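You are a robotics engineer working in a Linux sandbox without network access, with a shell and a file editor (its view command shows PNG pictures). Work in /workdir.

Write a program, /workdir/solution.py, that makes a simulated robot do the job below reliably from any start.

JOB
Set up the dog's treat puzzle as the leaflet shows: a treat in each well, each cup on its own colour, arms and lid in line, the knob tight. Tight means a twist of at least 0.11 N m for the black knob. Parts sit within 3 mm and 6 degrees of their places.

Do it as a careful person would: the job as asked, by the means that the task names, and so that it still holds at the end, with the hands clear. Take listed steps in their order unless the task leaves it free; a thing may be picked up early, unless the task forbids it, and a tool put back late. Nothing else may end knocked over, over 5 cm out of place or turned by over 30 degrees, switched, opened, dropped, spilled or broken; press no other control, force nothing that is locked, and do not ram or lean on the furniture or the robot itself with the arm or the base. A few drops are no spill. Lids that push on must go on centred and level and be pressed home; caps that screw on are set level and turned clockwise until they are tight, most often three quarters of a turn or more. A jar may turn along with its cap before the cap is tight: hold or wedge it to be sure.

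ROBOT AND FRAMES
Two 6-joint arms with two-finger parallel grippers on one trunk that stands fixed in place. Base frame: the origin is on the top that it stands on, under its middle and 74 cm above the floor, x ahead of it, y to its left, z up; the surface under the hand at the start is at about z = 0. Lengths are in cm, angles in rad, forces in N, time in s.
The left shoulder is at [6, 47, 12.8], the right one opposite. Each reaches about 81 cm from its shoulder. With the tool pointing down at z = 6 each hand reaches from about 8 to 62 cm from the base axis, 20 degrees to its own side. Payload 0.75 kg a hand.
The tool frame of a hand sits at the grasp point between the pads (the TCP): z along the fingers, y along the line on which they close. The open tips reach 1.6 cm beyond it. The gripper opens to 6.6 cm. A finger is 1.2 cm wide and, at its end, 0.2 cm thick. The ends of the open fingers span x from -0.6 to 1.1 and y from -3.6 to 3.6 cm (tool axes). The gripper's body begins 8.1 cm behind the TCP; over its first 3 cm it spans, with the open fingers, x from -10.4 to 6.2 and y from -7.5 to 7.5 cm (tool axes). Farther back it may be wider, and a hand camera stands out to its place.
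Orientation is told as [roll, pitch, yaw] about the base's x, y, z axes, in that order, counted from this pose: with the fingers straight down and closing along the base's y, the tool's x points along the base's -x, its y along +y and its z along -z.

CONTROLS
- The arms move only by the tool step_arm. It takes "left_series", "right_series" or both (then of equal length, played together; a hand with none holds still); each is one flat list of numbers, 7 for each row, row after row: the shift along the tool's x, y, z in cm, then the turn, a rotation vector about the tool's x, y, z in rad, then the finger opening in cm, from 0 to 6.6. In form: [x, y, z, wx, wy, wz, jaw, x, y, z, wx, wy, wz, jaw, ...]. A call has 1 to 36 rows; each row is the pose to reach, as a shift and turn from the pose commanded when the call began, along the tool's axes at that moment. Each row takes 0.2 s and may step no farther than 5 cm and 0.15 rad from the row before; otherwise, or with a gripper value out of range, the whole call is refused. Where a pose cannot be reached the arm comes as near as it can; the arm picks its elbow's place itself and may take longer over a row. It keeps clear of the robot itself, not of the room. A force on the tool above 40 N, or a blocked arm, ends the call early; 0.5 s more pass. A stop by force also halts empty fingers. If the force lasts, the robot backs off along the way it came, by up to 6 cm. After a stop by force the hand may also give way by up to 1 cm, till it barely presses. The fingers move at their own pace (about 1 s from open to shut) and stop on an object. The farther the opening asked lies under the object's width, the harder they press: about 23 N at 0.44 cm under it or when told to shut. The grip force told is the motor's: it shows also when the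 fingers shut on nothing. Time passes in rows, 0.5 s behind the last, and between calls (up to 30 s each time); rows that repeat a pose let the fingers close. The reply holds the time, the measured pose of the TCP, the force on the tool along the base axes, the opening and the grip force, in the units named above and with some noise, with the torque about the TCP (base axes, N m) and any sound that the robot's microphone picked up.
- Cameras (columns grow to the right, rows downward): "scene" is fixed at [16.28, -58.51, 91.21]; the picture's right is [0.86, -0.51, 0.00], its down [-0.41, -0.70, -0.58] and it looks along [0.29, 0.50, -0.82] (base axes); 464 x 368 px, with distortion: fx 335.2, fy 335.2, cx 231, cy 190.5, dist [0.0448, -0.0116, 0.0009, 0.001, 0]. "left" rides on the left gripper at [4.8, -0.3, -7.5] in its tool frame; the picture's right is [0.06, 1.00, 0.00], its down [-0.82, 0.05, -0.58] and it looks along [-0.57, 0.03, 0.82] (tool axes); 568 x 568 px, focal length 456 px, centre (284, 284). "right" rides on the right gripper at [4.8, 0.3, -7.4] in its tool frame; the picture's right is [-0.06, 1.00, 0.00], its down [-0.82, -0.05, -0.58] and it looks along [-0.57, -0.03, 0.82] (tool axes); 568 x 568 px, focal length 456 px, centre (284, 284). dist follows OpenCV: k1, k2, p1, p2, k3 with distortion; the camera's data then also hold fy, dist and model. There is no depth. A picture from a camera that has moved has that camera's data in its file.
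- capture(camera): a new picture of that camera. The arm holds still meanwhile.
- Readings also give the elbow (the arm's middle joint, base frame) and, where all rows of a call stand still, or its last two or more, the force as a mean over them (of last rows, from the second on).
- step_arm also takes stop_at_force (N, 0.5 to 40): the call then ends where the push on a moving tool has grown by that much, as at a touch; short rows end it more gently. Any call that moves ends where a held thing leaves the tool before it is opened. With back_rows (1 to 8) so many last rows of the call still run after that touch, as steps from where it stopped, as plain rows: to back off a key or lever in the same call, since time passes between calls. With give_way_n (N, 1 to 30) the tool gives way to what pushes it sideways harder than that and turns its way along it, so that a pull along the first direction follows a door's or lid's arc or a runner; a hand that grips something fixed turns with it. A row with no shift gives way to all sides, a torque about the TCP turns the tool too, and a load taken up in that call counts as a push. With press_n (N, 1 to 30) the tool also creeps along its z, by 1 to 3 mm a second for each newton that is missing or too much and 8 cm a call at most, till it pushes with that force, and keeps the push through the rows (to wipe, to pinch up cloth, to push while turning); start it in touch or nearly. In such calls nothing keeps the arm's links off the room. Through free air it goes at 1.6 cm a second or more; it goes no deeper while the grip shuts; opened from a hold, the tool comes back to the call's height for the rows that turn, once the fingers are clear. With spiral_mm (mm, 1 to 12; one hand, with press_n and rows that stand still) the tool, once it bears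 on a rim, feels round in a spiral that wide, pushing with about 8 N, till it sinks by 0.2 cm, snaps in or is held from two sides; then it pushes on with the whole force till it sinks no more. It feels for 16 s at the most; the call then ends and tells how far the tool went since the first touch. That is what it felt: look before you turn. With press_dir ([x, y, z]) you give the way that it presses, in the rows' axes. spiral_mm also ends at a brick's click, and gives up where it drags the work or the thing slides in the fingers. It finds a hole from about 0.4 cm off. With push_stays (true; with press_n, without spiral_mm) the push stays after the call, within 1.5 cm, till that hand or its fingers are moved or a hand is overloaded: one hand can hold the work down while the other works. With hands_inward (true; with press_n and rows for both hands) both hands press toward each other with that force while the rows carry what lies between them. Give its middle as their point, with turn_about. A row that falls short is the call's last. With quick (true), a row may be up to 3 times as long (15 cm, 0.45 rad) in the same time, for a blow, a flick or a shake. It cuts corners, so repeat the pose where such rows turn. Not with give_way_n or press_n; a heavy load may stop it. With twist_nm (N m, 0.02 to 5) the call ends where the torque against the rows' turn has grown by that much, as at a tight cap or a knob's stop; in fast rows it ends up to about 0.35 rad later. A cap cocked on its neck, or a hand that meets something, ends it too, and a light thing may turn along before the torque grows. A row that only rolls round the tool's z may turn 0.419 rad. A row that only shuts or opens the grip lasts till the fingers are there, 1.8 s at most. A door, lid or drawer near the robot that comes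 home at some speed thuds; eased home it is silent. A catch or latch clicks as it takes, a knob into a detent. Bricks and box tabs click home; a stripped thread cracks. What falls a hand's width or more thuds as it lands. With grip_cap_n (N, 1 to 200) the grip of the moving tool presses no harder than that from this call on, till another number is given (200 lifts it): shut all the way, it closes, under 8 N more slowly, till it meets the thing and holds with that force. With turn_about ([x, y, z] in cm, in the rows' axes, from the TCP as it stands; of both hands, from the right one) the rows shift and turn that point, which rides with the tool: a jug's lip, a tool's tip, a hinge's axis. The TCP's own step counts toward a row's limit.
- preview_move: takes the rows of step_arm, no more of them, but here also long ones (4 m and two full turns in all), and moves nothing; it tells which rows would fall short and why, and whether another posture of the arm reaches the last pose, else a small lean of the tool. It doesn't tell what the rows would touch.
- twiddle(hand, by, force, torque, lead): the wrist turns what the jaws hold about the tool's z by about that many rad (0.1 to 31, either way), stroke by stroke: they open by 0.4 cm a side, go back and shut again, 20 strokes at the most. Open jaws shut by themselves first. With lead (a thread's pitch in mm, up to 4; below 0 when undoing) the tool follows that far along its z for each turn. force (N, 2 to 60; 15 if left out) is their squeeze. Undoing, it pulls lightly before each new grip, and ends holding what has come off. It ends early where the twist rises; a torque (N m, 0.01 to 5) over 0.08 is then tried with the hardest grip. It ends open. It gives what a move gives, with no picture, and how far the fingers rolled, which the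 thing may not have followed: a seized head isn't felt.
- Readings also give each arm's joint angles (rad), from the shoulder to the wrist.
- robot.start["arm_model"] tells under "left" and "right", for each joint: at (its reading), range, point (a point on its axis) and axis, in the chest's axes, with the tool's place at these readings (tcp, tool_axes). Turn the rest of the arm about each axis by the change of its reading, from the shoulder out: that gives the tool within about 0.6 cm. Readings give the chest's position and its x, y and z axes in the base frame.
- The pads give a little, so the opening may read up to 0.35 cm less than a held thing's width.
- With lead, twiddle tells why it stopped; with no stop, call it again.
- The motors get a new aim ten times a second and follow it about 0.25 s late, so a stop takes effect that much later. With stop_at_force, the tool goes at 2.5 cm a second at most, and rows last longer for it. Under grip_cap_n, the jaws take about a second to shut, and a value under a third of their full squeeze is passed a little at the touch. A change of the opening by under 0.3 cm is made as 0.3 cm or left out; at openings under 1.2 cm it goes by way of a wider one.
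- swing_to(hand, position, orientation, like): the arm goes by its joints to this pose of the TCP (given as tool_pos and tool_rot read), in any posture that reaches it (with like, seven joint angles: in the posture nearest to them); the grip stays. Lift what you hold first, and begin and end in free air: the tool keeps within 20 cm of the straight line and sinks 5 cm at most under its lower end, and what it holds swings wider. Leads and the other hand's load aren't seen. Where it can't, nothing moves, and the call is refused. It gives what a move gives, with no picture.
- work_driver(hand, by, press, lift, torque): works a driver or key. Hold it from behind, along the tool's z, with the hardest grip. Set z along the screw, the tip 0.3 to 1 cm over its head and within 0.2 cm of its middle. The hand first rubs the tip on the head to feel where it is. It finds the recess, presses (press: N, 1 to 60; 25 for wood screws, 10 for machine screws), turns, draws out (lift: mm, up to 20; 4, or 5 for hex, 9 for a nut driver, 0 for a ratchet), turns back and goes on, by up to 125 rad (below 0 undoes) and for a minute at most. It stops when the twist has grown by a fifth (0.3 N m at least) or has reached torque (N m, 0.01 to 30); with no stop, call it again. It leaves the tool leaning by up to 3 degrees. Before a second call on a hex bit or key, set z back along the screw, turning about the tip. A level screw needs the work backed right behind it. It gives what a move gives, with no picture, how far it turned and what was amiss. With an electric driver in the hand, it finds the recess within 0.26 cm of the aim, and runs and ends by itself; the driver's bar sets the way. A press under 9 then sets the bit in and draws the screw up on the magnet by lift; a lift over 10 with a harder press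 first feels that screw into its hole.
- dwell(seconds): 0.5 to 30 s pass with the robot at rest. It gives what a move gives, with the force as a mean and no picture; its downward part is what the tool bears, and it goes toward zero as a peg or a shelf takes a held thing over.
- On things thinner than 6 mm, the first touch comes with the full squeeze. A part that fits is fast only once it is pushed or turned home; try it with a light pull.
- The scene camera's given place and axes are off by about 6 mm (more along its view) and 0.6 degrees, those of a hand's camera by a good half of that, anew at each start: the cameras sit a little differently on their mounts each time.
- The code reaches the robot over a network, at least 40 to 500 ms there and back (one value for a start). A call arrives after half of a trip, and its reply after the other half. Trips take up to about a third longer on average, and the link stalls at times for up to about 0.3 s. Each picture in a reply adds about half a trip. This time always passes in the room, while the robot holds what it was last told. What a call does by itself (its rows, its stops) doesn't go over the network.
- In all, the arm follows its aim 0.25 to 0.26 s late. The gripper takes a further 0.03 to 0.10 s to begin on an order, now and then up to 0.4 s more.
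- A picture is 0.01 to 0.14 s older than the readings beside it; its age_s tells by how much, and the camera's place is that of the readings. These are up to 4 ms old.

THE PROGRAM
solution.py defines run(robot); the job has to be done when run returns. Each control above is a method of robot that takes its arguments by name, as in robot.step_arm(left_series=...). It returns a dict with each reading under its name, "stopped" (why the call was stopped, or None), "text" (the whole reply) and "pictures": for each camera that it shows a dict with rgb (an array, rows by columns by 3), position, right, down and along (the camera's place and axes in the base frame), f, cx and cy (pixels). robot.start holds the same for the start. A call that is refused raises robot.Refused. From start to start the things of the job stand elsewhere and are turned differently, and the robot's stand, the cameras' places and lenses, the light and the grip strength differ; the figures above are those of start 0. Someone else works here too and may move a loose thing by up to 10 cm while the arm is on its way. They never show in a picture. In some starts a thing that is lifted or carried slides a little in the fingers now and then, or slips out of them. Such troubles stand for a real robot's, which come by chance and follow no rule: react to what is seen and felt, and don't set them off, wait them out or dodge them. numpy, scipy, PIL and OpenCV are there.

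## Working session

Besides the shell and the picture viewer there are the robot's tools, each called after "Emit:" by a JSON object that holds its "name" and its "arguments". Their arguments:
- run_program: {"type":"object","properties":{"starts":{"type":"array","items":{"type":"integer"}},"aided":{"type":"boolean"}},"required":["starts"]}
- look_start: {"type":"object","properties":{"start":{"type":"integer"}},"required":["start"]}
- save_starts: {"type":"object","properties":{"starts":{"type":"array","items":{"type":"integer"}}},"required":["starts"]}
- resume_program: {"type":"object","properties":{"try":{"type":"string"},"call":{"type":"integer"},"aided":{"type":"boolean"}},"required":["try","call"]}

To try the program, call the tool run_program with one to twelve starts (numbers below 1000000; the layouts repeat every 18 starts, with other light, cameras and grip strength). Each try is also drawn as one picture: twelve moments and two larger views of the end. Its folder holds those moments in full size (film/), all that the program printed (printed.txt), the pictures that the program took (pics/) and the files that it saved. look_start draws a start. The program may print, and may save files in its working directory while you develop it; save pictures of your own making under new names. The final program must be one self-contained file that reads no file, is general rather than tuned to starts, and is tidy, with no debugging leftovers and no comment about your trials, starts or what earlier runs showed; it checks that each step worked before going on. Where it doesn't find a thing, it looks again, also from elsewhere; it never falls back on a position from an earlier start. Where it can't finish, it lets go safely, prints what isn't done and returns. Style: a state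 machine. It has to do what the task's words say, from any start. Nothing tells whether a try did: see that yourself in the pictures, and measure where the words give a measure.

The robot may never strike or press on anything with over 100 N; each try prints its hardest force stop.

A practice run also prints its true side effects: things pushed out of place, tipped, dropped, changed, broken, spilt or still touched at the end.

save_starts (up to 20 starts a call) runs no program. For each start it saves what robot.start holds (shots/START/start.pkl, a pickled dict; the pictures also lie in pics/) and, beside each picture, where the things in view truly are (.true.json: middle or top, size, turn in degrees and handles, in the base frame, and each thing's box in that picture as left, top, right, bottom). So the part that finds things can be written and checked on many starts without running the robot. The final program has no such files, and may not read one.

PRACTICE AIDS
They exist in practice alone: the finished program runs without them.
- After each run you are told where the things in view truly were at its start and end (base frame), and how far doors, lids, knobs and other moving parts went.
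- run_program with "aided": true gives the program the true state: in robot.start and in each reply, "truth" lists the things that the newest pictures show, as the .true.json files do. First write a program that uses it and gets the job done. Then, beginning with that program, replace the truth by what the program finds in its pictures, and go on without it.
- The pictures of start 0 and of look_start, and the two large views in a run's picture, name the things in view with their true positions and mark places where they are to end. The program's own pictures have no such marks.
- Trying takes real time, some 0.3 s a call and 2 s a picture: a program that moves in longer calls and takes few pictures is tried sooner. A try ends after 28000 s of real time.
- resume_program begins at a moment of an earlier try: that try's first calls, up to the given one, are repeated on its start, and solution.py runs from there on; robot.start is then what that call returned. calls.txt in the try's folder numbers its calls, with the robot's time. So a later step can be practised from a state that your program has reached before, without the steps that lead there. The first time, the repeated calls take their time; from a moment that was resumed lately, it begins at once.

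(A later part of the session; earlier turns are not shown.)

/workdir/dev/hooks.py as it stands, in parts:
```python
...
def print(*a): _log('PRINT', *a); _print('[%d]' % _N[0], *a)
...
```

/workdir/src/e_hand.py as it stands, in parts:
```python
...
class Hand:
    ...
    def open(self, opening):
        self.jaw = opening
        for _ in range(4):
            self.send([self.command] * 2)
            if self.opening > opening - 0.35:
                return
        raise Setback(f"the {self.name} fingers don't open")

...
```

Emit:
{"name": "run_program", "arguments": {"starts": [197,198,199,200,201,202,203,204,205,206,207,208]}}

```text
start 197: the program ran to its end; ended at 860 s after 575 calls; force stops 0; side effects: none; picture: runs/047_start197/film.png
truly, at the start (base frame, cm): puzzle board middle [20.4, -2.2, 5.2], turned 76.0 degrees; red puzzle cup middle [19.5, -24.8, 1.9], turned 111.0 degrees; yellow puzzle cup middle [46.4, -9.4, 1.9], turned 25.0 degrees; blue puzzle cup middle [64.8, -27.7, 1.9], turned -171.0 degrees; green puzzle cup middle [28.5, -38.9, 1.9], turned -76.0 degrees; white spacer middle [29.3, 38.1, 0.5], turned 114.0 degrees; orange puzzle arm middle [41.5, 13.1, 1.2], turned -124.0 degrees; teal puzzle arm middle [35.0, 25.2, 1.2], turned -179.0 degrees; purple puzzle lid middle [53.6, 33.8, 0.6], turned -103.0 degrees; round dog treat middle [40.7, -26.6, 1.2], turned -86.0 degrees; round dog treat middle [40.8, -31.8, 1.2], turned -86.0 degrees; round dog treat middle [41.2, -36.9, 1.2], turned -86.0 degrees; round dog treat middle [41.4, -42.5, 1.2], turned -86.0 degrees; round dog treat middle [46.1, -25.7, 1.2], turned -86.0 degrees; round dog treat middle [46.1, -31.5, 1.2], turned -86.0 degrees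; round dog treat middle [47.0, -36.7, 1.2], turned -86.0 degrees
truly, at the end (base frame, cm): puzzle board middle [20.3, -2.2, 5.2], turned 76.0 degrees; red puzzle cup middle [23.7, -14.7, 4.2], turned 129.0 degrees; yellow puzzle cup middle [29.0, 7.5, 4.2], turned 4.0 degrees; blue puzzle cup middle [17.0, 10.5, 4.2], turned -95.0 degrees; green puzzle cup middle [11.6, -11.9, 4.2], turned -31.0 degrees; orange puzzle arm middle [20.4, -2.2, 4.4], turned -103.0 degrees; teal puzzle arm middle [20.4, -2.2, 6.7], turned 76.0 degrees; purple puzzle lid middle [20.4, -2.2, 8.4], turned 77.0 degrees; black knob middle [20.3, -2.2, 10.5], turned -75.0 degrees; steel treat tray middle [43.8, -34.3, 0.5], turned -86.0 degrees
The puzzle is set up.

start 198: the program ran to its end; ended at 1126 s after 706 calls; force stops 0; side effects: none; picture: runs/047_start198/film.png
truly, at the start (base frame, cm): puzzle board middle [39.9, -3.3, 5.2], turned -89.0 degrees; red puzzle cup middle [18.7, -11.1, 1.9], turned 32.0 degrees; yellow puzzle cup middle [70.4, -34.1, 1.9], turned 169.0 degrees; blue puzzle cup middle [20.4, -31.6, 1.9], turned -76.0 degrees; green puzzle cup middle [31.0, -28.9, 1.9], turned -37.0 degrees; white spacer middle [25.1, 37.0, 0.5], turned -103.0 degrees; orange puzzle arm middle [21.5, 20.1, 1.2], turned 86.0 degrees; teal puzzle arm middle [32.5, 25.7, 1.2], turned -122.0 degrees; purple puzzle lid middle [51.6, 37.0, 0.6], turned 64.0 degrees; round dog treat middle [43.4, -28.4, 1.2], turned -87.0 degrees; round dog treat middle [43.3, -33.7, 1.2], turned -87.0 degrees; round dog treat middle [43.7, -38.8, 1.2], turned -87.0 degrees; round dog treat middle [43.8, -44.4, 1.2], turned -87.0 degrees; round dog treat middle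 [48.8, -27.7, 1.2], turned -87.0 degrees; round dog treat middle [48.7, -33.4, 1.2], turned -87.0 degrees; round dog treat middle [49.4, -38.7, 1.2], turned -87.0 degrees
truly, at the end (base frame, cm): puzzle board middle [39.8, -3.4, 5.2], turned -89.0 degrees; red puzzle cup middle [33.6, 7.9, 4.2], turned 55.0 degrees; yellow puzzle cup middle [33.8, -15.0, 4.2], turned -152.0 degrees; blue puzzle cup middle [46.2, -14.8, 4.2], turned -146.0 degrees; green puzzle cup middle [45.9, 8.2, 4.2], turned -8.0 degrees; orange puzzle arm middle [39.9, -3.5, 4.4], turned 90.0 degrees; teal puzzle arm middle [39.9, -3.4, 6.7], turned -89.0 degrees; purple puzzle lid middle [39.9, -3.4, 8.4], turned -92.0 degrees; black knob middle [39.8, -3.4, 10.5], turned 125.0 degrees; steel treat tray middle [46.3, -36.2, 0.5], turned -87.0 degrees
The puzzle is set up.

start 199: the program ran to its end; ended at 952 s after 570 calls; force stops 0; side effects: none; picture: runs/047_start199/film.png
truly, at the start (base frame, cm): puzzle board middle [31.6, -3.6, 5.2], turned 136.0 degrees; red puzzle cup middle [46.5, -60.6, 1.9], turned 146.0 degrees; yellow puzzle cup middle [22.0, -40.0, 1.9], turned -116.0 degrees; blue puzzle cup middle [25.5, -48.5, 1.9], turned 99.0 degrees; green puzzle cup middle [34.1, -29.5, 1.9], turned -80.0 degrees; white spacer middle [36.1, 48.1, 0.5], turned -139.0 degrees; orange puzzle arm middle [43.0, 23.0, 1.2], turned -90.0 degrees; teal puzzle arm middle [30.8, 19.7, 1.2], turned 173.0 degrees; purple puzzle lid middle [17.1, 32.5, 0.6], turned -124.0 degrees; round dog treat middle [43.5, -28.1, 1.2], turned -90.0 degrees; round dog treat middle [43.2, -33.4, 1.2], turned -90.0 degrees; round dog treat middle [43.2, -38.5, 1.2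], turned -90.0 degrees; round dog treat middle [43.0, -44.1, 1.2], turned -90.0 degrees; round dog treat middle [49.0, -27.7, 1.2], turned -90.0 degrees; round dog treat middle [48.6, -33.5, 1.2], turned -90.0 degrees; round dog treat middle [49.0, -38.7, 1.2], turned -90.0 degrees
truly, at the end (base frame, cm): puzzle board middle [31.6, -3.6, 5.2], turned 136.0 degrees; red puzzle cup middle [44.2, -7.2, 4.2], turned -179.0 degrees; yellow puzzle cup middle [27.7, 8.9, 4.2], turned 139.0 degrees; blue puzzle cup middle [19.1, 0.0, 4.2], turned 134.0 degrees; green puzzle cup middle [35.5, -16.1, 4.2], turned -64.0 degrees; white spacer middle [31.6, -3.6, 2.8], turned 161.0 degrees; orange puzzle arm middle [31.6, -3.6, 4.4], turned -46.0 degrees; teal puzzle arm middle [31.6, -3.6, 6.7], turned 135.0 degrees; purple puzzle lid middle [31.5, -3.6, 8.4], turned 138.0 degrees; black knob middle [31.6, -3.6, 10.5], turned 133.0 degrees; steel treat tray middle [46.0, -36.1, 0.5], turned -90.0 degrees
The puzzle is set up.

start 200: the program ran to its end; ended at 978 s after 652 calls; force stops 0; side effects: none; picture: runs/047_start200/film.png
truly, at the start (base frame, cm): puzzle board middle [35.0, 0.0, 5.2], turned -90.0 degrees; red puzzle cup middle [24.0, -53.9, 1.9], turned 122.0 degrees; yellow puzzle cup middle [13.1, -9.9, 1.9], turned -77.0 degrees; blue puzzle cup middle [20.2, -17.9, 1.9], turned 120.0 degrees; green puzzle cup middle [30.2, -21.0, 1.9], turned 87.0 degrees; white spacer middle [50.2, 32.7, 0.5], turned -5.0 degrees; orange puzzle arm middle [42.5, 26.6, 1.2], turned -85.0 degrees; teal puzzle arm middle [25.9, 25.2, 1.2], turned 162.0 degrees; purple puzzle lid middle [20.7, 44.0, 0.6], turned 54.0 degrees; round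 dog treat middle [40.5, -24.6, 1.2], turned -90.0 degrees; round dog treat middle [40.2, -29.8, 1.2], turned -90.0 degrees; round dog treat middle [40.2, -34.9, 1.2], turned -90.0 degrees; round dog treat middle [40.0, -40.6, 1.2], turned -90.0 degrees; round dog treat middle [46.0, -24.1, 1.2], turned -90.0 degrees; round dog treat middle [45.5, -29.9, 1.2], turned -90.0 degrees; round dog treat middle [46.0, -35.2, 1.2], turned -90.0 degrees
truly, at the end (base frame, cm): puzzle board middle [34.9, 0.1, 5.2], turned -90.0 degrees; red puzzle cup middle [28.6, 11.6, 4.2], turned 92.0 degrees; yellow puzzle cup middle [28.7, -11.3, 4.2], turned -83.0 degrees; blue puzzle cup middle [41.2, -11.3, 4.2], turned 56.0 degrees; green puzzle cup middle [41.2, 11.6, 4.2], turned -166.0 degrees; orange puzzle arm middle [34.9, 0.2, 4.4], turned 90.0 degrees; teal puzzle arm middle [34.9, 0.1, 6.7], turned 90.0 degrees; purple puzzle lid middle [34.9, 0.1, 8.4], turned -90.0 degrees; black knob middle [34.9, 0.1, 10.5], turned 122.0 degrees; steel treat tray middle [43.0, -32.5, 0.5], turned -90.0 degrees; dog treat tin middle [65.0, -54.0, 6.5], turned -115.0 degrees
The puzzle is set up.

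start 201: the program ran to its end; ended at 895 s after 628 calls; force stops 0; side effects: none; picture: runs/047_start201/film.png
truly, at the start (base frame, cm): puzzle board middle [34.5, -8.6, 5.2], turned 12.0 degrees; red puzzle cup middle [38.1, -58.4, 1.9], turned -63.0 degrees; yellow puzzle cup middle [17.8, -29.2, 1.9], turned 107.0 degrees; blue puzzle cup middle [29.7, -35.3, 1.9], turned 124.0 degrees; green puzzle cup middle [27.9, -47.2, 1.9], turned 128.0 degrees; white spacer middle [55.1, 26.5, 0.5], turned 4.0 degrees; orange puzzle arm middle [43.4, 16.5, 1.2], turned 16.0 degrees; teal puzzle arm middle [20.6, 24.1, 1.2], turned 68.0 degrees; purple puzzle lid middle [48.5, 46.4, 0.6], turned 155.0 degrees; round dog treat middle [44.8, -28.9, 1.2], turned -89.0 degrees; round dog treat middle [44.6, -34.1, 1.2], turned -89.0 degrees; round dog treat middle [44.7, -39.3, 1.2], turned -89.0 degrees; round dog treat middle [44.6, -44.9, 1.2], turned -89.0 degrees; round dog treat middle [50.3, -28.4, 1.2], turned -89.0 degrees; round dog treat middle [49.9, -34.2, 1.2], turned -89.0 degrees; round dog treat middle [50.5, -39.4, 1.2], turned -89.0 degrees
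truly, at the end (base frame, cm): puzzle board middle [34.5, -8.6, 5.2], turned 12.0 degrees; red puzzle cup middle [24.6, -17.1, 4.2], turned 16.0 degrees; yellow puzzle cup middle [47.1, -12.4, 4.2], turned 44.0 degrees; blue puzzle cup middle [44.4, -0.2, 4.2], turned 147.0 degrees; green puzzle cup middle [22.1, -5.0, 4.2], turned -101.0 degrees; orange puzzle arm middle [34.6, -8.6, 4.4], turned -168.0 degrees; teal puzzle arm middle [34.5, -8.6, 6.7], turned 12.0 degrees; purple puzzle lid middle [34.5, -8.6, 8.4], turned 12.0 degrees; round dog treat middle [22.0, -5.0, 3.1], turned -58.0 degrees; round dog treat middle [44.5, -0.1, 3.1], turned -53.0 degrees; round dog treat middle [47.1, -12.3, 3.1], turned -103.0 degrees; round dog treat middle [24.7, -17.2, 3.1], turned -33.0 degrees; black knob middle [34.5, -8.6, 10.5], turned -168.0 degrees; steel treat tray middle [47.4, -36.8, 0.5], turned -89.0 degrees
The puzzle is set up.

start 202: the program ran to its end; ended at 933 s after 634 calls; force stops 0; side effects: none; picture: runs/047_start202/film.png
truly, at the start (base frame, cm): puzzle board middle [34.2, -3.1, 5.2], turned 5.0 degrees; red puzzle cup middle [34.6, -54.2, 1.9], turned 28.0 degrees; yellow puzzle cup middle [27.9, -24.0, 1.9], turned -69.0 degrees; blue puzzle cup middle [57.6, -29.7, 1.9], turned -129.0 degrees; green puzzle cup middle [15.4, -34.1, 1.9], turned -140.0 degrees; white spacer middle [28.6, 31.2, 0.5], turned 113.0 degrees; orange puzzle arm middle [30.3, 18.6, 1.2], turned -97.0 degrees; teal puzzle arm middle [34.7, 49.4, 1.2], turned 38.0 degrees; purple puzzle lid middle [50.8, 37.5, 0.6], turned 121.0 degrees; round dog treat middle [39.0, -28.4, 1.2], turned -82.0 degrees; round dog treat middle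 [39.4, -33.6, 1.2], turned -82.0 degrees; round dog treat middle [40.2, -38.7, 1.2], turned -82.0 degrees; round dog treat middle [40.8, -44.3, 1.2], turned -82.0 degrees; round dog treat middle [44.4, -27.2, 1.2], turned -82.0 degrees; round dog treat middle [44.7, -33.0, 1.2], turned -82.0 degrees; round dog treat middle [45.9, -38.1, 1.2], turned -82.0 degrees
truly, at the end (base frame, cm): puzzle board middle [34.2, -3.1, 5.2], turned 5.0 degrees; red puzzle cup middle [23.2, -10.3, 4.2], turned 107.0 degrees; yellow puzzle cup middle [46.1, -8.4, 4.2], turned -11.0 degrees; blue puzzle cup middle [45.1, 4.0, 4.2], turned -28.0 degrees; green puzzle cup middle [22.2, 2.0, 4.2], turned -77.0 degrees; orange puzzle arm middle [34.2, -3.2, 4.4], turned 5.0 degrees; teal puzzle arm middle [34.2, -3.1, 6.7], turned 5.0 degrees; purple puzzle lid middle [34.1, -3.1, 8.4], turned -175.0 degrees; black knob middle [34.2, -3.1, 10.5], turned -123.0 degrees; steel treat tray middle [42.6, -35.9, 0.5], turned -82.0 degrees; dog treat tin middle [65.0, -54.0, 6.5], turned -115.0 degrees
The puzzle is set up.

start 203: the program ran to its end; ended at 1108 s after 661 calls; force stops 0; side effects: none; picture: runs/047_start203/film.png
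truly, at the start (base frame, cm): puzzle board middle [35.0, 7.5, 5.2], turned 20.0 degrees; red puzzle cup middle [33.2, -24.6, 1.9], turned 100.0 degrees; yellow puzzle cup middle [40.4, -43.5, 1.9], turned 161.0 degrees; blue puzzle cup middle [34.2, -32.2, 1.9], turned 92.0 degrees; green puzzle cup middle [20.3, -16.0, 1.9], turned 171.0 degrees; white spacer middle [44.3, 49.7, 0.5], turned 171.0 degrees; orange puzzle arm middle [39.7, 36.7, 1.2], turned 118.0 degrees; teal puzzle arm middle [22.4, 31.4, 1.2], turned 144.0 degrees; purple puzzle lid middle [51.8, 33.5, 0.6], turned -95.0 degrees; round dog treat middle [45.5, -14.6, 1.2], turned -90.0 degrees; round dog treat middle [45.2, -19.8, 1.2], turned -90.0 degrees; round dog treat middle [45.2, -24.9, 1.2], turned -90.0 degrees; round dog treat middle [45.0, -30.6, 1.2], turned -90.0 degrees; round dog treat middle [51.0, -14.1, 1.2], turned -90.0 degrees; round dog treat middle [50.5, -19.9, 1.2], turned -90.0 degrees; round dog treat middle [51.0, -25.2, 1.2], turned -90.0 degrees
truly, at the end (base frame, cm): puzzle board middle [35.0, 7.4, 5.2], turned 20.0 degrees; red puzzle cup middle [26.2, -2.2, 4.2], turned 111.0 degrees; yellow puzzle cup middle [47.9, 5.4, 4.2], turned -75.0 degrees; blue puzzle cup middle [43.8, 17.1, 4.2], turned -116.0 degrees; green puzzle cup middle [22.1, 9.5, 4.2], turned 135.0 degrees; orange puzzle arm middle [34.9, 7.5, 4.4], turned -162.0 degrees; teal puzzle arm middle [34.9, 7.5, 6.7], turned -162.0 degrees; purple puzzle lid middle [34.9, 7.5, 8.4], turned 18.0 degrees; black knob middle [35.0, 7.4, 10.5], turned -84.0 degrees
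The puzzle is set up.

start 204: the program ran to its end; ended at 1636 s after 822 calls; force stops 0; side effects: none; picture: runs/047_start204/film.png
truly, at the start (base frame, cm): puzzle board middle [36.6, 3.8, 5.2], turned 80.0 degrees; red puzzle cup middle [30.5, -45.0, 1.9], turned 157.0 degrees; blue puzzle cup middle [16.2, -36.5, 1.9], turned -93.0 degrees; green puzzle cup middle [13.0, -23.3, 1.9], turned -173.0 degrees; white spacer middle [26.6, 43.4, 0.5], turned 173.0 degrees; orange puzzle arm middle [47.8, 33.5, 1.2], turned -92.0 degrees; teal puzzle arm middle [31.0, 29.1, 1.2], turned -37.0 degrees; purple puzzle lid middle [61.3, 42.9, 0.6], turned 80.0 degrees; round dog treat middle [43.0, -20.6, 1.2], turned -96.0 degrees; round dog treat middle [42.2, -25.8, 1.2], turned -96.0 degrees; round dog treat middle [41.8, -30.9, 1.2], turned -96.0 degrees; round dog treat middle [41.0, -36.4, 1.2], turned -96.0 degrees; round dog treat middle [48.6, -20.7, 1.2], turned -96.0 degrees; round dog treat middle [47.5, -26.4, 1.2], turned -96.0 degrees; round dog treat middle [47.5, -31.7, 1.2], turned -96.0 degrees; round dog treat middle [46.9, -37.3, 1.2], turned -96.0 degrees
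truly, at the end (base frame, cm): puzzle board middle [36.6, 3.7, 5.2], turned 80.0 degrees; red puzzle cup middle [40.8, -8.5, 4.2], turned -130.0 degrees; yellow puzzle cup middle [44.7, 13.9, 4.2], turned -44.0 degrees; blue puzzle cup middle [32.4, 16.1, 4.2], turned -29.0 degrees; green puzzle cup middle [28.5, -6.4, 4.2], turned 175.0 degrees; orange puzzle arm middle [36.5, 3.8, 4.4], turned -99.0 degrees; teal puzzle arm middle [36.5, 3.8, 6.7], turned -99.0 degrees; purple puzzle lid middle [36.5, 3.8, 8.4], turned -102.0 degrees; black knob middle [36.6, 3.7, 10.5], turned -21.0 degrees; steel treat tray middle [44.8, -28.7, 0.5], turned -96.0 degrees
The puzzle is set up.

start 205: the program ran to its end; ended at 1024 s after 656 calls; force stops 0; side effects: none; picture: runs/047_start205/film.png
truly, at the start (base frame, cm): puzzle board middle [35.2, -0.3, 5.2], turned -169.0 degrees; red puzzle cup middle [52.1, -53.0, 1.9], turned -4.0 degrees; yellow puzzle cup middle [36.4, -31.5, 1.9], turned -167.0 degrees; green puzzle cup middle [36.2, -49.7, 1.9], turned -74.0 degrees; white spacer middle [28.7, 44.1, 0.5], turned 177.0 degrees; orange puzzle arm middle [44.4, 26.4, 1.2], turned -92.0 degrees; teal puzzle arm middle [27.7, 30.6, 1.2], turned 3.0 degrees; purple puzzle lid middle [60.7, 32.1, 0.6], turned 88.0 degrees; round dog treat middle [45.5, -24.6, 1.2], turned -90.0 degrees; round dog treat middle [45.2, -29.8, 1.2], turned -90.0 degrees; round dog treat middle [45.2, -34.9, 1.2], turned -90.0 degrees; round dog treat middle [45.0, -40.6, 1.2], turned -90.0 degrees; round dog treat middle [51.0, -24.1, 1.2], turned -90.0 degrees; round dog treat middle [50.5, -29.9, 1.2], turned -90.0 degrees; round dog treat middle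 [51.0, -35.2, 1.2], turned -90.0 degrees; round dog treat middle [50.9, -40.8, 1.2], turned -90.0 degrees
truly, at the end (base frame, cm): puzzle board middle [35.1, -0.4, 5.2], turned -169.0 degrees; red puzzle cup middle [45.2, 7.9, 4.2], turned 90.0 degrees; yellow puzzle cup middle [22.7, 3.5, 4.2], turned -93.0 degrees; blue puzzle cup middle [25.1, -8.5, 4.2], turned 41.0 degrees; green puzzle cup middle [47.6, -4.2, 4.2], turned 19.0 degrees; orange puzzle arm middle [35.2, -0.4, 4.4], turned 11.0 degrees; teal puzzle arm middle [35.2, -0.4, 6.7], turned 11.0 degrees; purple puzzle lid middle [35.1, -0.3, 8.4], turned -169.0 degrees; black knob middle [35.1, -0.4, 10.5], turned 107.0 degrees; steel treat tray middle [48.0, -32.5, 0.5], turned -90.0 degrees
the left hand was stopped: stopped in row 5 (left hand): the held thing left the tool; the commanded pose is now the measured one
the left hand was stopped: stopped in row 5 (left hand): the held thing left the tool; the commanded pose is now the measured one
The puzzle is set up.

start 206: the program ran to its end; ended at 1073 s after 638 calls; force stops 0; side effects: none; picture: runs/047_start206/film.png
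truly, at the start (base frame, cm): puzzle board middle [34.4, 6.3, 5.2], turned -18.0 degrees; red puzzle cup middle [36.2, -52.1, 1.9], turned -81.0 degrees; yellow puzzle cup middle [27.0, -29.0, 1.9], turned 96.0 degrees; green puzzle cup middle [25.2, -16.5, 1.9], turned 79.0 degrees; white spacer middle [49.6, 30.9, 0.5], turned 55.0 degrees; orange puzzle arm middle [38.3, 32.5, 1.2], turned -100.0 degrees; teal puzzle arm middle [21.2, 38.6, 1.2], turned 91.0 degrees; purple puzzle lid middle [61.9, 33.5, 0.6], turned 167.0 degrees; round dog treat middle [40.4, -17.8, 1.2], turned -89.0 degrees; round dog treat middle [40.3, -23.0, 1.2], turned -89.0 degrees; round dog treat middle [40.4, -28.2, 1.2], turned -89.0 degrees; round dog treat middle [40.4, -33.8, 1.2], turned -89.0 degrees; round dog treat middle [45.9, -17.2, 1.2], turned -89.0 degrees; round dog treat middle [45.6, -23.0, 1.2], turned -89.0 degrees; round dog treat middle [46.2, -28.2, 1.2], turned -89.0 degrees; round dog treat middle [46.3, -33.9, 1.2], turned -89.0 degrees
truly, at the end (base frame, cm): puzzle board middle [34.4, 6.3, 5.2], turned -18.0 degrees; red puzzle cup middle [21.6, 4.1, 4.2], turned -15.0 degrees; yellow puzzle cup middle [43.4, -3.1, 4.2], turned 135.0 degrees; blue puzzle cup middle [47.3, 8.6, 4.2], turned -24.0 degrees; green puzzle cup middle [25.5, 15.7, 4.2], turned 110.0 degrees; orange puzzle arm middle [34.3, 6.3, 4.4], turned -18.0 degrees; teal puzzle arm middle [34.4, 6.3, 6.7], turned 162.0 degrees; purple puzzle lid middle [34.3, 6.3, 8.4], turned 161.0 degrees; black knob middle [34.4, 6.3, 10.5], turned 126.0 degrees; steel treat tray middle [43.2, -25.7, 0.5], turned -89.0 degrees
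the treat has moved
The puzzle is set up.

start 207: the program ran to its end; ended at 999 s after 595 calls; force stops 0; side effects: none; picture: runs/047_start207/film.png
truly, at the start (base frame, cm): puzzle board middle [29.7, -10.3, 5.2], turned 0.0 degrees; red puzzle cup middle [32.5, -59.4, 1.9], turned -30.0 degrees; yellow puzzle cup middle [19.3, -35.6, 1.9], turned 67.0 degrees; blue puzzle cup middle [28.1, -32.6, 1.9], turned -163.0 degrees; green puzzle cup middle [65.9, -26.1, 1.9], turned -101.0 degrees; white spacer middle [46.8, 13.6, 0.5], turned -96.0 degrees; orange puzzle arm middle [25.7, 26.3, 1.2], turned -73.0 degrees; teal puzzle arm middle [28.3, 9.0, 1.2], turned -7.0 degrees; purple puzzle lid middle [24.0, 40.0, 0.6], turned 173.0 degrees; round dog treat middle [42.1, -28.7, 1.2], turned -93.0 degrees; round dog treat middle [41.5, -33.9, 1.2], turned -93.0 degrees; round dog treat middle [41.2, -39.1, 1.2], turned -93.0 degrees; round dog treat middle [40.7, -44.7, 1.2], turned -93.0 degrees; round dog treat middle [47.6, -28.6, 1.2], turned -93.0 degrees; round dog treat middle [46.8, -34.3, 1.2], turned -93.0 degrees; round dog treat middle [47.0, -39.6, 1.2], turned -93.0 degrees
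truly, at the end (base frame, cm): puzzle board middle [29.7, -10.3, 5.2], turned 0.0 degrees; red puzzle cup middle [18.3, -16.4, 4.2], turned 65.0 degrees; yellow puzzle cup middle [41.3, -16.4, 4.2], turned 21.0 degrees; blue puzzle cup middle [41.4, -4.1, 4.2], turned -144.0 degrees; green puzzle cup middle [18.2, -4.1, 4.2], turned 104.0 degrees; teal puzzle arm middle [29.7, -10.2, 6.7], turned 0.0 degrees; purple puzzle lid middle [29.7, -10.2, 8.4], turned 0.0 degrees; round dog treat middle [18.3, -4.1, 3.1], turned -44.0 degrees; round dog treat middle [41.4, -4.1, 3.1], turned -45.0 degrees; round dog treat middle [41.2, -16.5, 3.1], turned -61.0 degrees; round dog treat middle [18.2, -16.4, 3.1], turned -13.0 degrees; black knob middle [29.7, -10.3, 10.5], turned 134.0 degrees; steel treat tray middle [44.1, -36.8, 0.5], turned -93.0 degrees
The puzzle is set up.

start 208: the program ran to its end; ended at 934 s after 612 calls; force stops 0; side effects: none; picture: runs/047_start208/film.png
truly, at the start (base frame, cm): puzzle board middle [32.5, 5.1, 5.2], turned -6.0 degrees; red puzzle cup middle [33.5, -49.9, 1.9], turned -144.0 degrees; blue puzzle cup middle [53.4, -37.4, 1.9], turned 110.0 degrees; green puzzle cup middle [50.5, -18.2, 1.9], turned -16.0 degrees; orange puzzle arm middle [42.6, 23.9, 1.2], turned 9.0 degrees; teal puzzle arm middle [27.2, 37.0, 1.2], turned -89.0 degrees; purple puzzle lid middle [65.5, 32.1, 0.6], turned 118.0 degrees; round dog treat middle [36.4, -20.6, 1.2], turned -90.0 degrees; round dog treat middle [36.1, -25.9, 1.2], turned -90.0 degrees; round dog treat middle [36.1, -31.0, 1.2], turned -90.0 degrees; round dog treat middle [35.8, -36.6, 1.2], turned -90.0 degrees; round dog treat middle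 [41.9, -20.2, 1.2], turned -90.0 degrees; round dog treat middle [41.4, -26.0, 1.2], turned -90.0 degrees; round dog treat middle [41.8, -31.3, 1.2], turned -90.0 degrees; round dog treat middle [41.7, -36.9, 1.2], turned -90.0 degrees; steel treat tray middle [38.9, -28.6, 0.5], turned -90.0 degrees
truly, at the end (base frame, cm): puzzle board middle [32.6, 5.1, 5.2], turned -6.0 degrees; red puzzle cup middle [20.5, 0.2, 4.2], turned -64.0 degrees; yellow puzzle cup middle [43.4, -2.3, 4.2], turned -99.0 degrees; blue puzzle cup middle [44.6, 9.9, 4.2], turned -84.0 degrees; green puzzle cup middle [21.7, 12.3, 4.2], turned 72.0 degrees; orange puzzle arm middle [32.5, 5.0, 4.4], turned -6.0 degrees; teal puzzle arm middle [32.6, 5.0, 6.7], turned -6.0 degrees; purple puzzle lid middle [32.6, 5.1, 8.4], turned 174.0 degrees; black knob middle [32.6, 5.1, 10.5], turned -123.0 degrees; steel treat tray middle [38.9, -28.6, 0.5], turned -90.0 degrees
The puzzle is set up.
```

```bash
cd /workdir && ls runs/047_start204 && cat runs/047_start204/printed.txt | cut -c1-400 && ls dev && tail -5 runs/047_start204/calls.txt | cut -c1-200
```

```text
calls.txt
film
film.png
pics
printed.txt
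solution.py
The puzzle is set up.
an2.py
an3.py
at.py
bar.py
base0.py
base1.py
boards.py
build.py
c162.py
cal1.pkl
cal1.py
cal2.pkl
cal2.py
cal3.py
chamf.py
chaos.py
cmpfit.py
cmpstock.py
e1.py
ed.py
exp1.py
exp2.py
exp3.py
exp4.py
expo.py
f1.pkl
f2.pkl
fing.py
fresh.py
fstat.py
glare.py
hooks.py
hs.py
knob.py
knobins.py
lay.py
lay3.py
lg.sh
loadbad.py
loadbias.py
loadbias2.py
loads.pkl
loads.py
m_left0.png
m_left1.png
m_right0.png
m_right1.png
m_scene0.png
m_scene1.png
mapv.py
mc.pkl
mc.py
mc_board.txt
mc_part.txt
mcwhy.py
mkspacer.py
mont.py
mot0.py
mount.py
mount2.py
mount3.py
mount4.py
o.py
o1.txt
o2.txt
ob.py
off.py
pl.py
plan.py
postoff.py
px.py
rd2.py
refit_dims.py
relx.py
slips.py
snap.py
snapdiff.py
spacerstat.py
steep.py
step.py
step2.py
step3.py
stock.py
stray.py
sum.sh
sunk.py
surveys.pkl
sz.py
t1.py
th.py
tl.py
tl2.py
tmp_map_045_start180.png
treatoff.pkl
treatoff.py
treatstat.py
truestat.py
unused.py
v.png
v1.png
v2.png
vw.py
walls.py
818 1622.1 s capture
819 1627.2 s step_arm
820 1627.7 s capture
821 1633.7 s step_arm
822 1635.7 s step_arm
```

View /workdir/runs/047_start204/film.png

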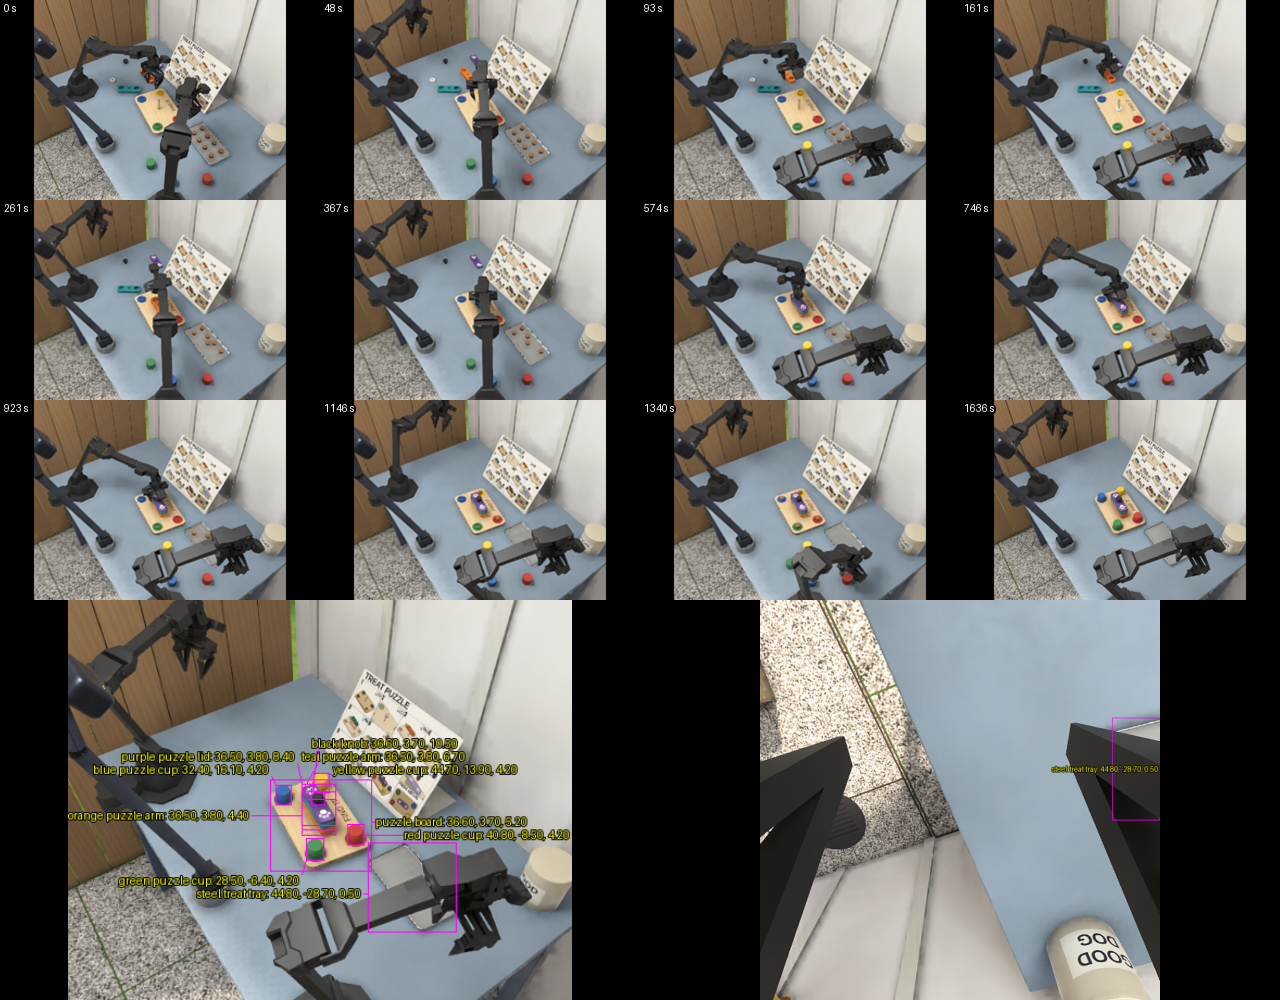

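```bash
cd /workdir && cat > dev/endchk.py <<'E'
import numpy as np
# board x,y,yaw ; red, yellow, blue, green ; layer turns ; knob z
D={
197:((20.3,-2.2,76),[(23.7,-14.7),(29.0,7.5),(17.0,10.5),(11.6,-11.9)],[(20.4,-2.2,-103),(20.4,-2.2,76),(20.4,-2.2,77)]),
198:((39.8,-3.4,-89),[(33.6,7.9),(33.8,-15.0),(46.2,-14.8),(45.9,8.2)],[(39.9,-3.5,90),(39.9,-3.4,-89),(39.9,-3.4,-92)]),
199:((31.6,-3.6,136),[(44.2,-7.2),(27.7,8.9),(19.1,0.0),(35.5,-16.1)],[(31.6,-3.6,-46),(31.6,-3.6,135),(31.5,-3.6,138)]),
200:((34.9,0.1,-90),[(28.6,11.6),(28.7,-11.3),(41.2,-11.3),(41.2,11.6)],[(34.9,0.2,90),(34.9,0.1,90),(34.9,0.1,-90)]),
201:((34.5,-8.6,12),[(24.6,-17.1),(47.1,-12.4),(44.4,-0.2),(22.1,-5.0)],[(34.6,-8.6,-168),(34.5,-8.6,12),(34.5,-8.6,12)]),
202:((34.2,-3.1,5),[(23.2,-10.3),(46.1,-8.4),(45.1,4.0),(22.2,2.0)],[(34.2,-3.2,5),(34.2,-3.1,5),(34.1,-3.1,-175)]),
203:((35.0,7.4,20),[(26.2,-2.2),(47.9,5.4),(43.8,17.1),(22.1,9.5)],[(34.9,7.5,-162),(34.9,7.5,-162),(34.9,7.5,18)]),
204:((36.6,3.7,80),[(40.8,-8.5),(44.7,13.9),(32.4,16.1),(28.5,-6.4)],[(36.5,3.8,-99),(36.5,3.8,-99),(36.5,3.8,-102)]),
205:((35.1,-0.4,-169),[(45.2,7.9),(22.7,3.5),(25.1,-8.5),(47.6,-4.2)],[(35.2,-0.4,11),(35.2,-0.4,11),(35.1,-0.3,-169)]),
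206:((34.4,6.3,-18),[(21.6,4.1),(43.4,-3.1),(47.3,8.6),(25.5,15.7)],[(34.3,6.3,-18),(34.4,6.3,162),(34.3,6.3,161)]),
207:((29.7,-10.3,0),[(18.3,-16.4),(41.3,-16.4),(41.4,-4.1),(18.2,-4.1)],[(29.7,-10.2,0),(29.7,-10.2,0)]),
208:((32.6,5.1,-6),[(20.5,0.2),(43.4,-2.3),(44.6,9.9),(21.7,12.3)],[(32.5,5.0,-6),(32.6,5.0,-6),(32.6,5.1,174)]),
}
S=np.array([(-11.5,-6.2),(11.5,-6.2),(11.5,6.2),(-11.5,6.2)])
for k,(b,c,l) in D.items():
    best=None
    for d in np.linspace(-.5,.5,21):   # the told turn is rounded to a degree
        a=np.radians(b[2]+d);R=np.array([[np.cos(a),-np.sin(a)],[np.sin(a),np.cos(a)]])
        e=np.linalg.norm(np.array(c)-b[:2]-S@R.T,axis=1)*10
        if d==0 or abs(d)<1e-9: e0=e
        if best is None or e.max()<best.max(): best=e
    print(k,'cups mm',e0.round(1),'best in rounding',best.round(1),'layers deg',[(t[2]-b[2]+90)%180-90 for t in l],'mm',[round(10*float(np.hypot(t[0]-b[0],t[1]-b[1])),1) for t in l])
E
python3 dev/endchk.py; ls runs/047_start197/film; python3 - <<'E'
from PIL import Image
import glob
W=Image.new('RGB',(4*464,3*368))
for i,s in enumerate(range(197,209)):
    f=sorted(glob.glob(f'/workdir/runs/047_start{s}/film/*'))
    f=[x for x in f if x.endswith(('png','jpg'))]
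    im=Image.open(f[-1]); 
    if i==0: print(f,im.size)
    W.paste(im.resize((464,368)),(i%4*464,i//4*368))
W.save('/workdir/dev/v.png')
E
```

```text
197 cups mm [2.3 1.1 0.8 1.1] best in rounding [1.4 0.4 0.8 0.4] layers deg [1, 0, 1] mm [1.0, 1.0, 1.0]
198 cups mm [2.2 0.1 0.1 1. ] best in rounding [1.8 1.1 1.1 0.5] layers deg [-1, 0, -3] mm [1.4, 1.0, 1.0]
199 cups mm [0.7 0.8 1.1 0.8] best in rounding [0.5 0.3 0.6 0.3] layers deg [-2, -1, 2] mm [0.0, 0.0, 1.0]
200 cups mm [1.  1.  1.4 1. ] best in rounding [0.8 1.1 1.2 1.2] layers deg [0, 0, 0] mm [1.0, 0.0, 0.0]
201 cups mm [0.7 1.4 0.8 1.6] best in rounding [0.6 1.5 0.8 1.5] layers deg [0, 0, 0] mm [1.0, 0.0, 0.0]
202 cups mm [0.9 1.6 0.8 0.7] best in rounding [0.8 1.1 0.6 1.2] layers deg [0, 0, 0] mm [1.0, 0.0, 1.0]
203 cups mm [2.  1.1 1.3 2.1] best in rounding [0.9 0.1 0.3 0.9] layers deg [-2, -2, -2] mm [1.4, 1.4, 1.4]
204 cups mm [2.2 0.5 0.9 1.5] best in rounding [1.9 0.9 0.4 1.9] layers deg [1, 1, -2] mm [1.4, 1.4, 1.4]
205 cups mm [0.2 0.7 2.1 1. ] best in rounding [0.9 0.8 2.  1.6] layers deg [0, 0, 0] mm [1.0, 1.0, 1.0]
206 cups mm [1.5 0.5 0.6 1.3] best in rounding [1.1 0.9 0.4 1.2] layers deg [0, 0, -1] mm [1.0, 0.0, 1.0]
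207 cups mm [1.4 1.4 2.  0. ] best in rounding [1.4 1.9 1.8 0.5] layers deg [0, 0] mm [1.0, 1.0]
208 cups mm [0.7 0.3 1.8 2. ] best in rounding [0.8 0.4 1.9 1.9] layers deg [0, 0, 0] mm [1.4, 1.0, 0.0]
00_0s.png
01_43s.png
02_71s.png
03_109s.png
04_158s.png
05_219s.png
06_273s.png
07_384s.png
08_526s.png
09_686s.png
10_761s.png
11_860s.png
['/workdir/runs/047_start197/film/00_0s.png', '/workdir/runs/047_start197/film/01_43s.png', '/workdir/runs/047_start197/film/02_71s.png', '/workdir/runs/047_start197/film/03_109s.png', '/workdir/runs/047_start197/film/04_158s.png', '/workdir/runs/047_start197/film/05_219s.png', '/workdir/runs/047_start197/film/06_273s.png', '/workdir/runs/047_start197/film/07_384s.png', '/workdir/runs/047_start197/film/08_526s.png', '/workdir/runs/047_start197/film/09_686s.png', '/workdir/runs/047_start197/film/10_761s.png', '/workdir/runs/047_start197/film/11_860s.png'] (640, 400)
```

View /workdir/dev/v.png

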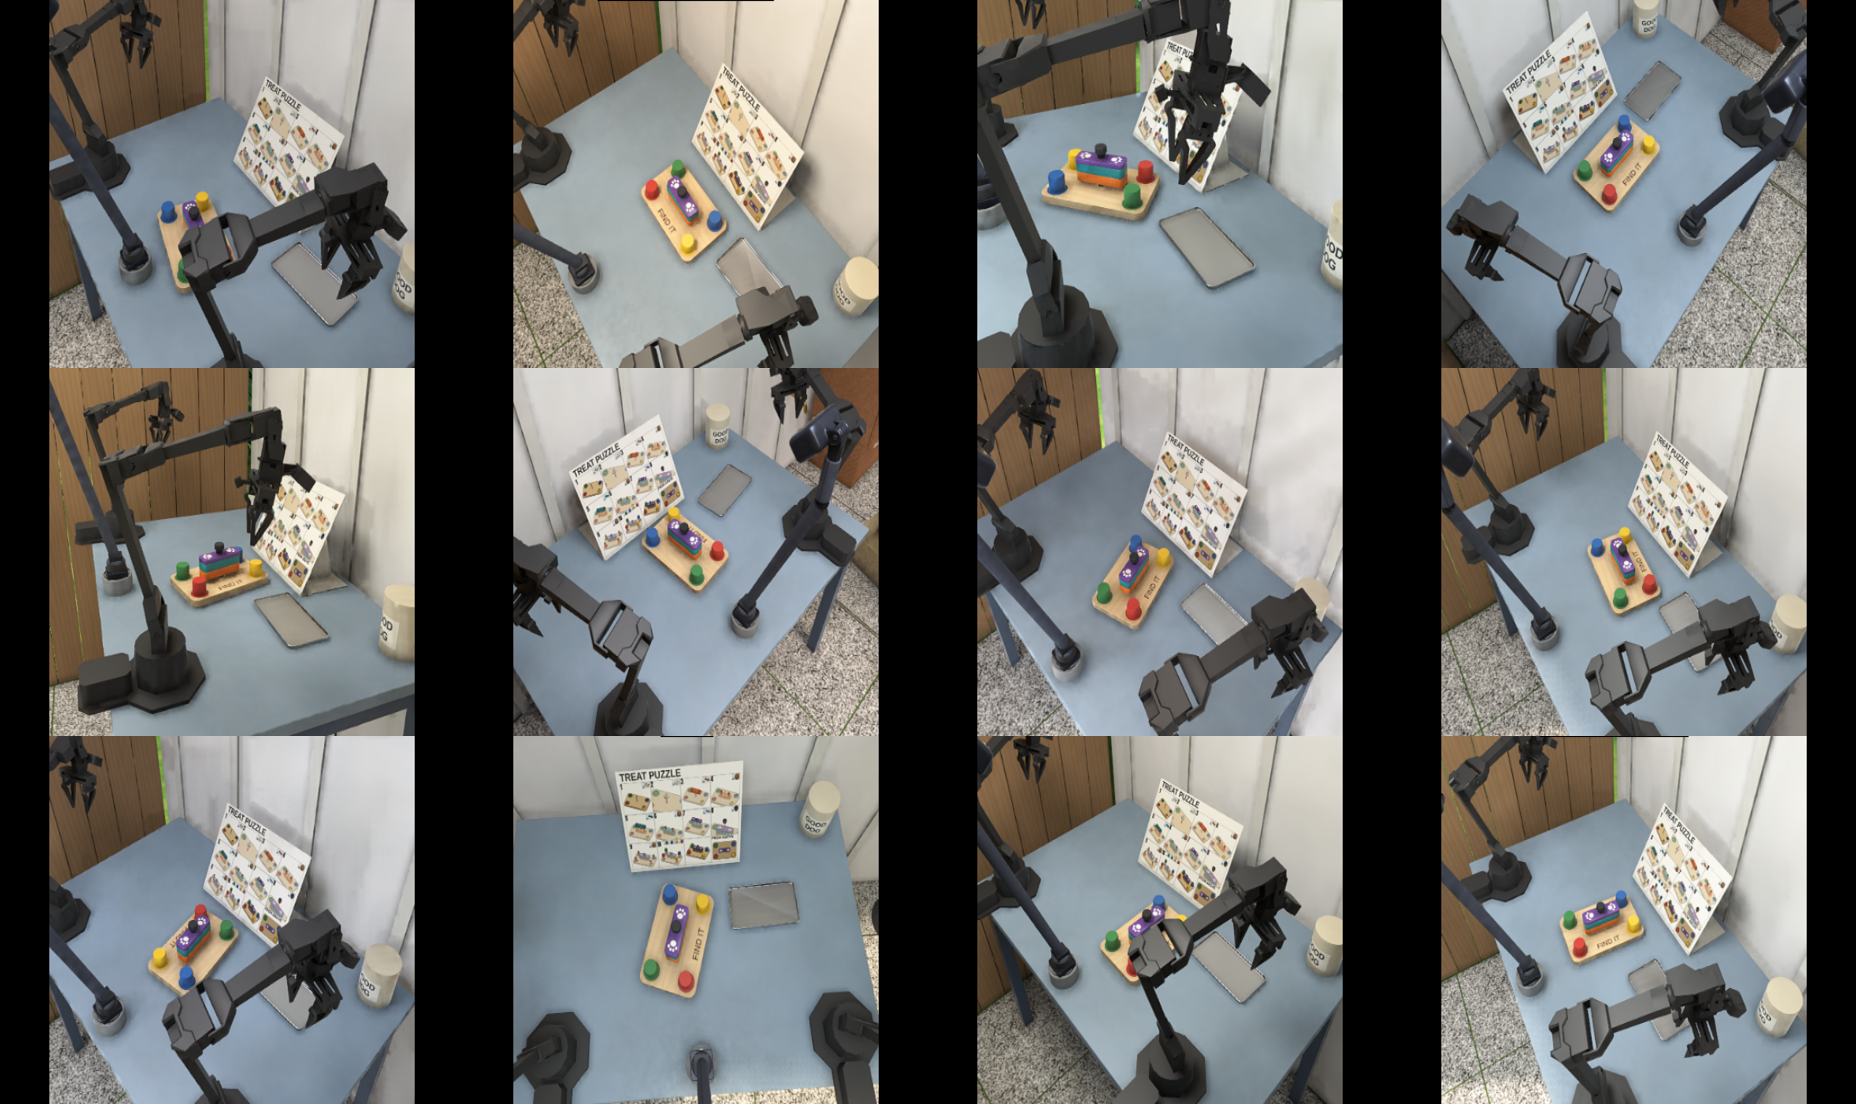

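```bash
cd /workdir && cat dev/vw.py | head -40; grep -n -i "stop\|left the" runs/047_start205/calls.txt | head; ls runs/047_start205/pics | grep png | wc -l; ls runs/047_start207/pics | grep png | tail -8; ls runs/047_start205/film; awk '{print $1,$2,$4}' runs/047_start205/calls.txt | grep -v "step_arm\|capture" | tr '\n' ';' | cut -c1-2500
```

```text
"""vw.py RUN call[:crop] ... -> dev/v.png with the fits drawn"""
import pickle,sys,glob,numpy as np,cv2
exec(''.join(open('/workdir/src/'+f).read() for f in ('a_head.py','b_parts.py','c_vision.py')))
np.set_printoptions(precision=2,suppress=True,linewidth=200)
ALL={**SHAPES,'board':BOARD,'sunk':SUNK_TREAT,**{n+'/'+str(i):s for n,l in TIPPED.items() for i,s in enumerate(l)}}
def load(run):
    D=pickle.load(open(f'/workdir/runs/{run}/log.pkl','rb')); R={}
    for r in D['V']: R[r['call']]=r
    pics=sorted(glob.glob(f'/workdir/runs/{run}/pics/*.png'),key=lambda p:int(p.split('/')[-1].split('_')[0])); pics=[p for p in pics if not p.split('/')[-1].startswith('000')]
    calls=sorted(R)
    if len(pics)!=len(calls): print('pics',len(pics),'calls',len(calls))
    for c,p in zip(calls,pics): R[c]['file']=p
    return R
def mk(r):
    pic=dict(r['pic'],rgb=cv2.imread(r['file'])[...,::-1].copy())
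    v=View(pic,r['gains'],r['reading'],r['tool'],r['camera']); v.hide_fingers(r['opening']); v.rgb=pic['rgb']; return v
def draw(v,fits,crop=None,size=380,label='',marks=True):
    x0,y0,w=crop or (0,0,568); k=size/w
    im=cv2.resize(np.ascontiguousarray(v.rgb[y0:y0+w,x0:x0+w,::-1]),(size,size),interpolation=cv2.INTER_CUBIC if k>1 else cv2.INTER_AREA)
    for name,pose,match,seen,cam in fits if marks else []:
        if name is None: continue
        v.camera=cam
        for pts,n,col,_ in model_edges(v,ALL[name],pose):
            for u in (v.project(pts)+.5-[x0,y0])*k: cv2.circle(im,(int(u[0]),int(u[1])),1,(0,255,0) if match>.6 else (255,0,255),-1)
    cv2.putText(im,label,(3,13),0,.45,(255,255,255),3); cv2.putText(im,label,(3,13),0,.45,(0,0,200),1); return im
def sheet(ims,n=4,out='/workdir/dev/v.png'):
    n=min(n,len(ims)); ims=ims+[ims[0]*0]*(-len(ims)%n)
    cv2.imwrite(out,np.vstack([np.hstack(ims[i:i+n]) for i in range(0,len(ims),n)]))
if __name__=='__main__':
    R=load(sys.argv[1]); ims=[]
    if len(sys.argv)==2:
        for c,r in R.items(): print(c,r['hand'],r['tool'][0],[(f[0],round(f[2],2)) for f in r['fits']][-3:])
        sys.exit()
    for a in sys.argv[2:]:
        marks=not a.endswith('-'); a=a.rstrip('-')
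        c,*crop=a.split(':'); r=R[int(c)]; crop=[int(x) for x in crop[0].split(',')] if crop else None
        ims.append(draw(mk(r),r['fits'],crop,label=c+' '+' '.join('%s %.2f'%((f[0] or '')[:5],f[2]) for f in r['fits'][-3:]),marks=marks))
    sheet(ims)
def diag(v,shape,pose,crop=None,size=500,label='',hidden=None):
    x0,y0,w=crop or (0,0,568); k=size/w
160
628_right.png
630_right.png
638_right.png
641_right.png
643_right.png
645_right.png
647_right.png
650_right.png
00_0s.png
01_40s.png
02_79s.png
03_124s.png
04_177s.png
05_253s.png
06_318s.png
07_440s.png
08_608s.png
09_754s.png
10_888s.png
11_1024s.png
50 93.4 preview_move;62 110.0 preview_move;80 133.6 preview_move;97 158.0 preview_move;108 172.4 preview_move;128 207.8 preview_move;138 221.0 preview_move;152 238.3 preview_move;162 250.9 preview_move;176 272.3 preview_move;195 300.3 preview_move;206 313.2 preview_move;229 353.1 preview_move;240 366.8 preview_move;250 380.6 preview_move;262 395.4 preview_move;281 426.1 preview_move;293 442.1 preview_move;304 458.2 preview_move;315 472.1 preview_move;405 641.4 preview_move;417 656.0 preview_move;429 680.6 preview_move;439 694.5 preview_move;451 714.5 preview_move;462 730.2 preview_move;474 746.5 preview_move;484 758.7 preview_move;496 774.5 preview_move;506 786.6 preview_move;517 804.0 preview_move;529 820.7 preview_move;541 845.2 preview_move;556 864.0 preview_move;569 885.5 preview_move;580 900.5 preview_move;591 915.1 preview_move;602 927.0 preview_move;616 945.8 preview_move;627 960.7 preview_move;
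```

```bash
cd /workdir && python3 - <<'E'
from PIL import Image, ImageDraw
import glob
def num(p): return int(p.split('/')[-1].split('_')[0])
f=sorted(glob.glob('runs/047_start205/pics/*.png'),key=num)
f=[p for p in f if num(p)>45]
print([p.split('/')[-1][:-4] for p in f])
f=f[:56]
W=Image.new('RGB',(8*220,7*220))
for i,p in enumerate(f):
    im=Image.open(p).convert('RGB').resize((220,220)); ImageDraw.Draw(im).text((2,2),p.split('/')[-1][:-4],fill=(255,0,0))
    W.paste(im,(i%8*220,i//8*220))
W.save('dev/v.png')
E
```

```text
['049_left', '052_left', '056_left', '059_left', '061_left', '065_left', '067_left', '075_left', '079_left', '081_left', '096_left', '100_left', '102_left', '109_left', '116_left', '120_left', '122_left', '129_left', '132_left', '135_left', '138_left', '149_left', '155_right', '157_right', '163_right', '166_right', '168_right', '178_right', '181_right', '184_right', '189_right', '192_right', '194_right', '202_right', '208_left', '210_left', '219_left', '225_left', '229_left', '231_left', '237_left', '240_left', '243_left', '246_left', '260_left', '266_right', '268_right', '274_right', '277_right', '279_right', '285_right', '288_right', '290_right', '297_right', '301_right', '303_right', '314_right', '321_left', '323_left', '329_left', '334_left', '336_left', '342_left', '345_left', '347_left', '354_left', '357_left', '359_left', '362_left', '365_left', '372_right', '383_right', '394_right', '405_right', '418_right', '427_right', '436_right', '449_right', '453_right', '455_right', '462_right', '465_right', '467_right', '478_left', '480_left', '485_left', '488_left', '490_left', '495_left', '501_right', '503_right', '508_right', '512_right', '514_right', '520_right', '524_right', '526_right', '532_right', '535_right', '537_right', '544_right', '547_right',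 '549_right', '554_right', '557_right', '559_right', '565_right', '569_right', '571_right', '577_right', '581_right', '583_right', '594_left', '596_left', '606_left', '609_left', '611_left', '617_left', '622_right', '625_right', '631_right', '634_right', '636_right', '642_right', '645_right', '647_right', '653_right', '656_right', '658_right', '668_right', '671_right', '673_right', '679_right', '682_right', '684_right', '688_right', '694_right', '699_left', '701_left', '705_right', '707_right', '709_right']
```

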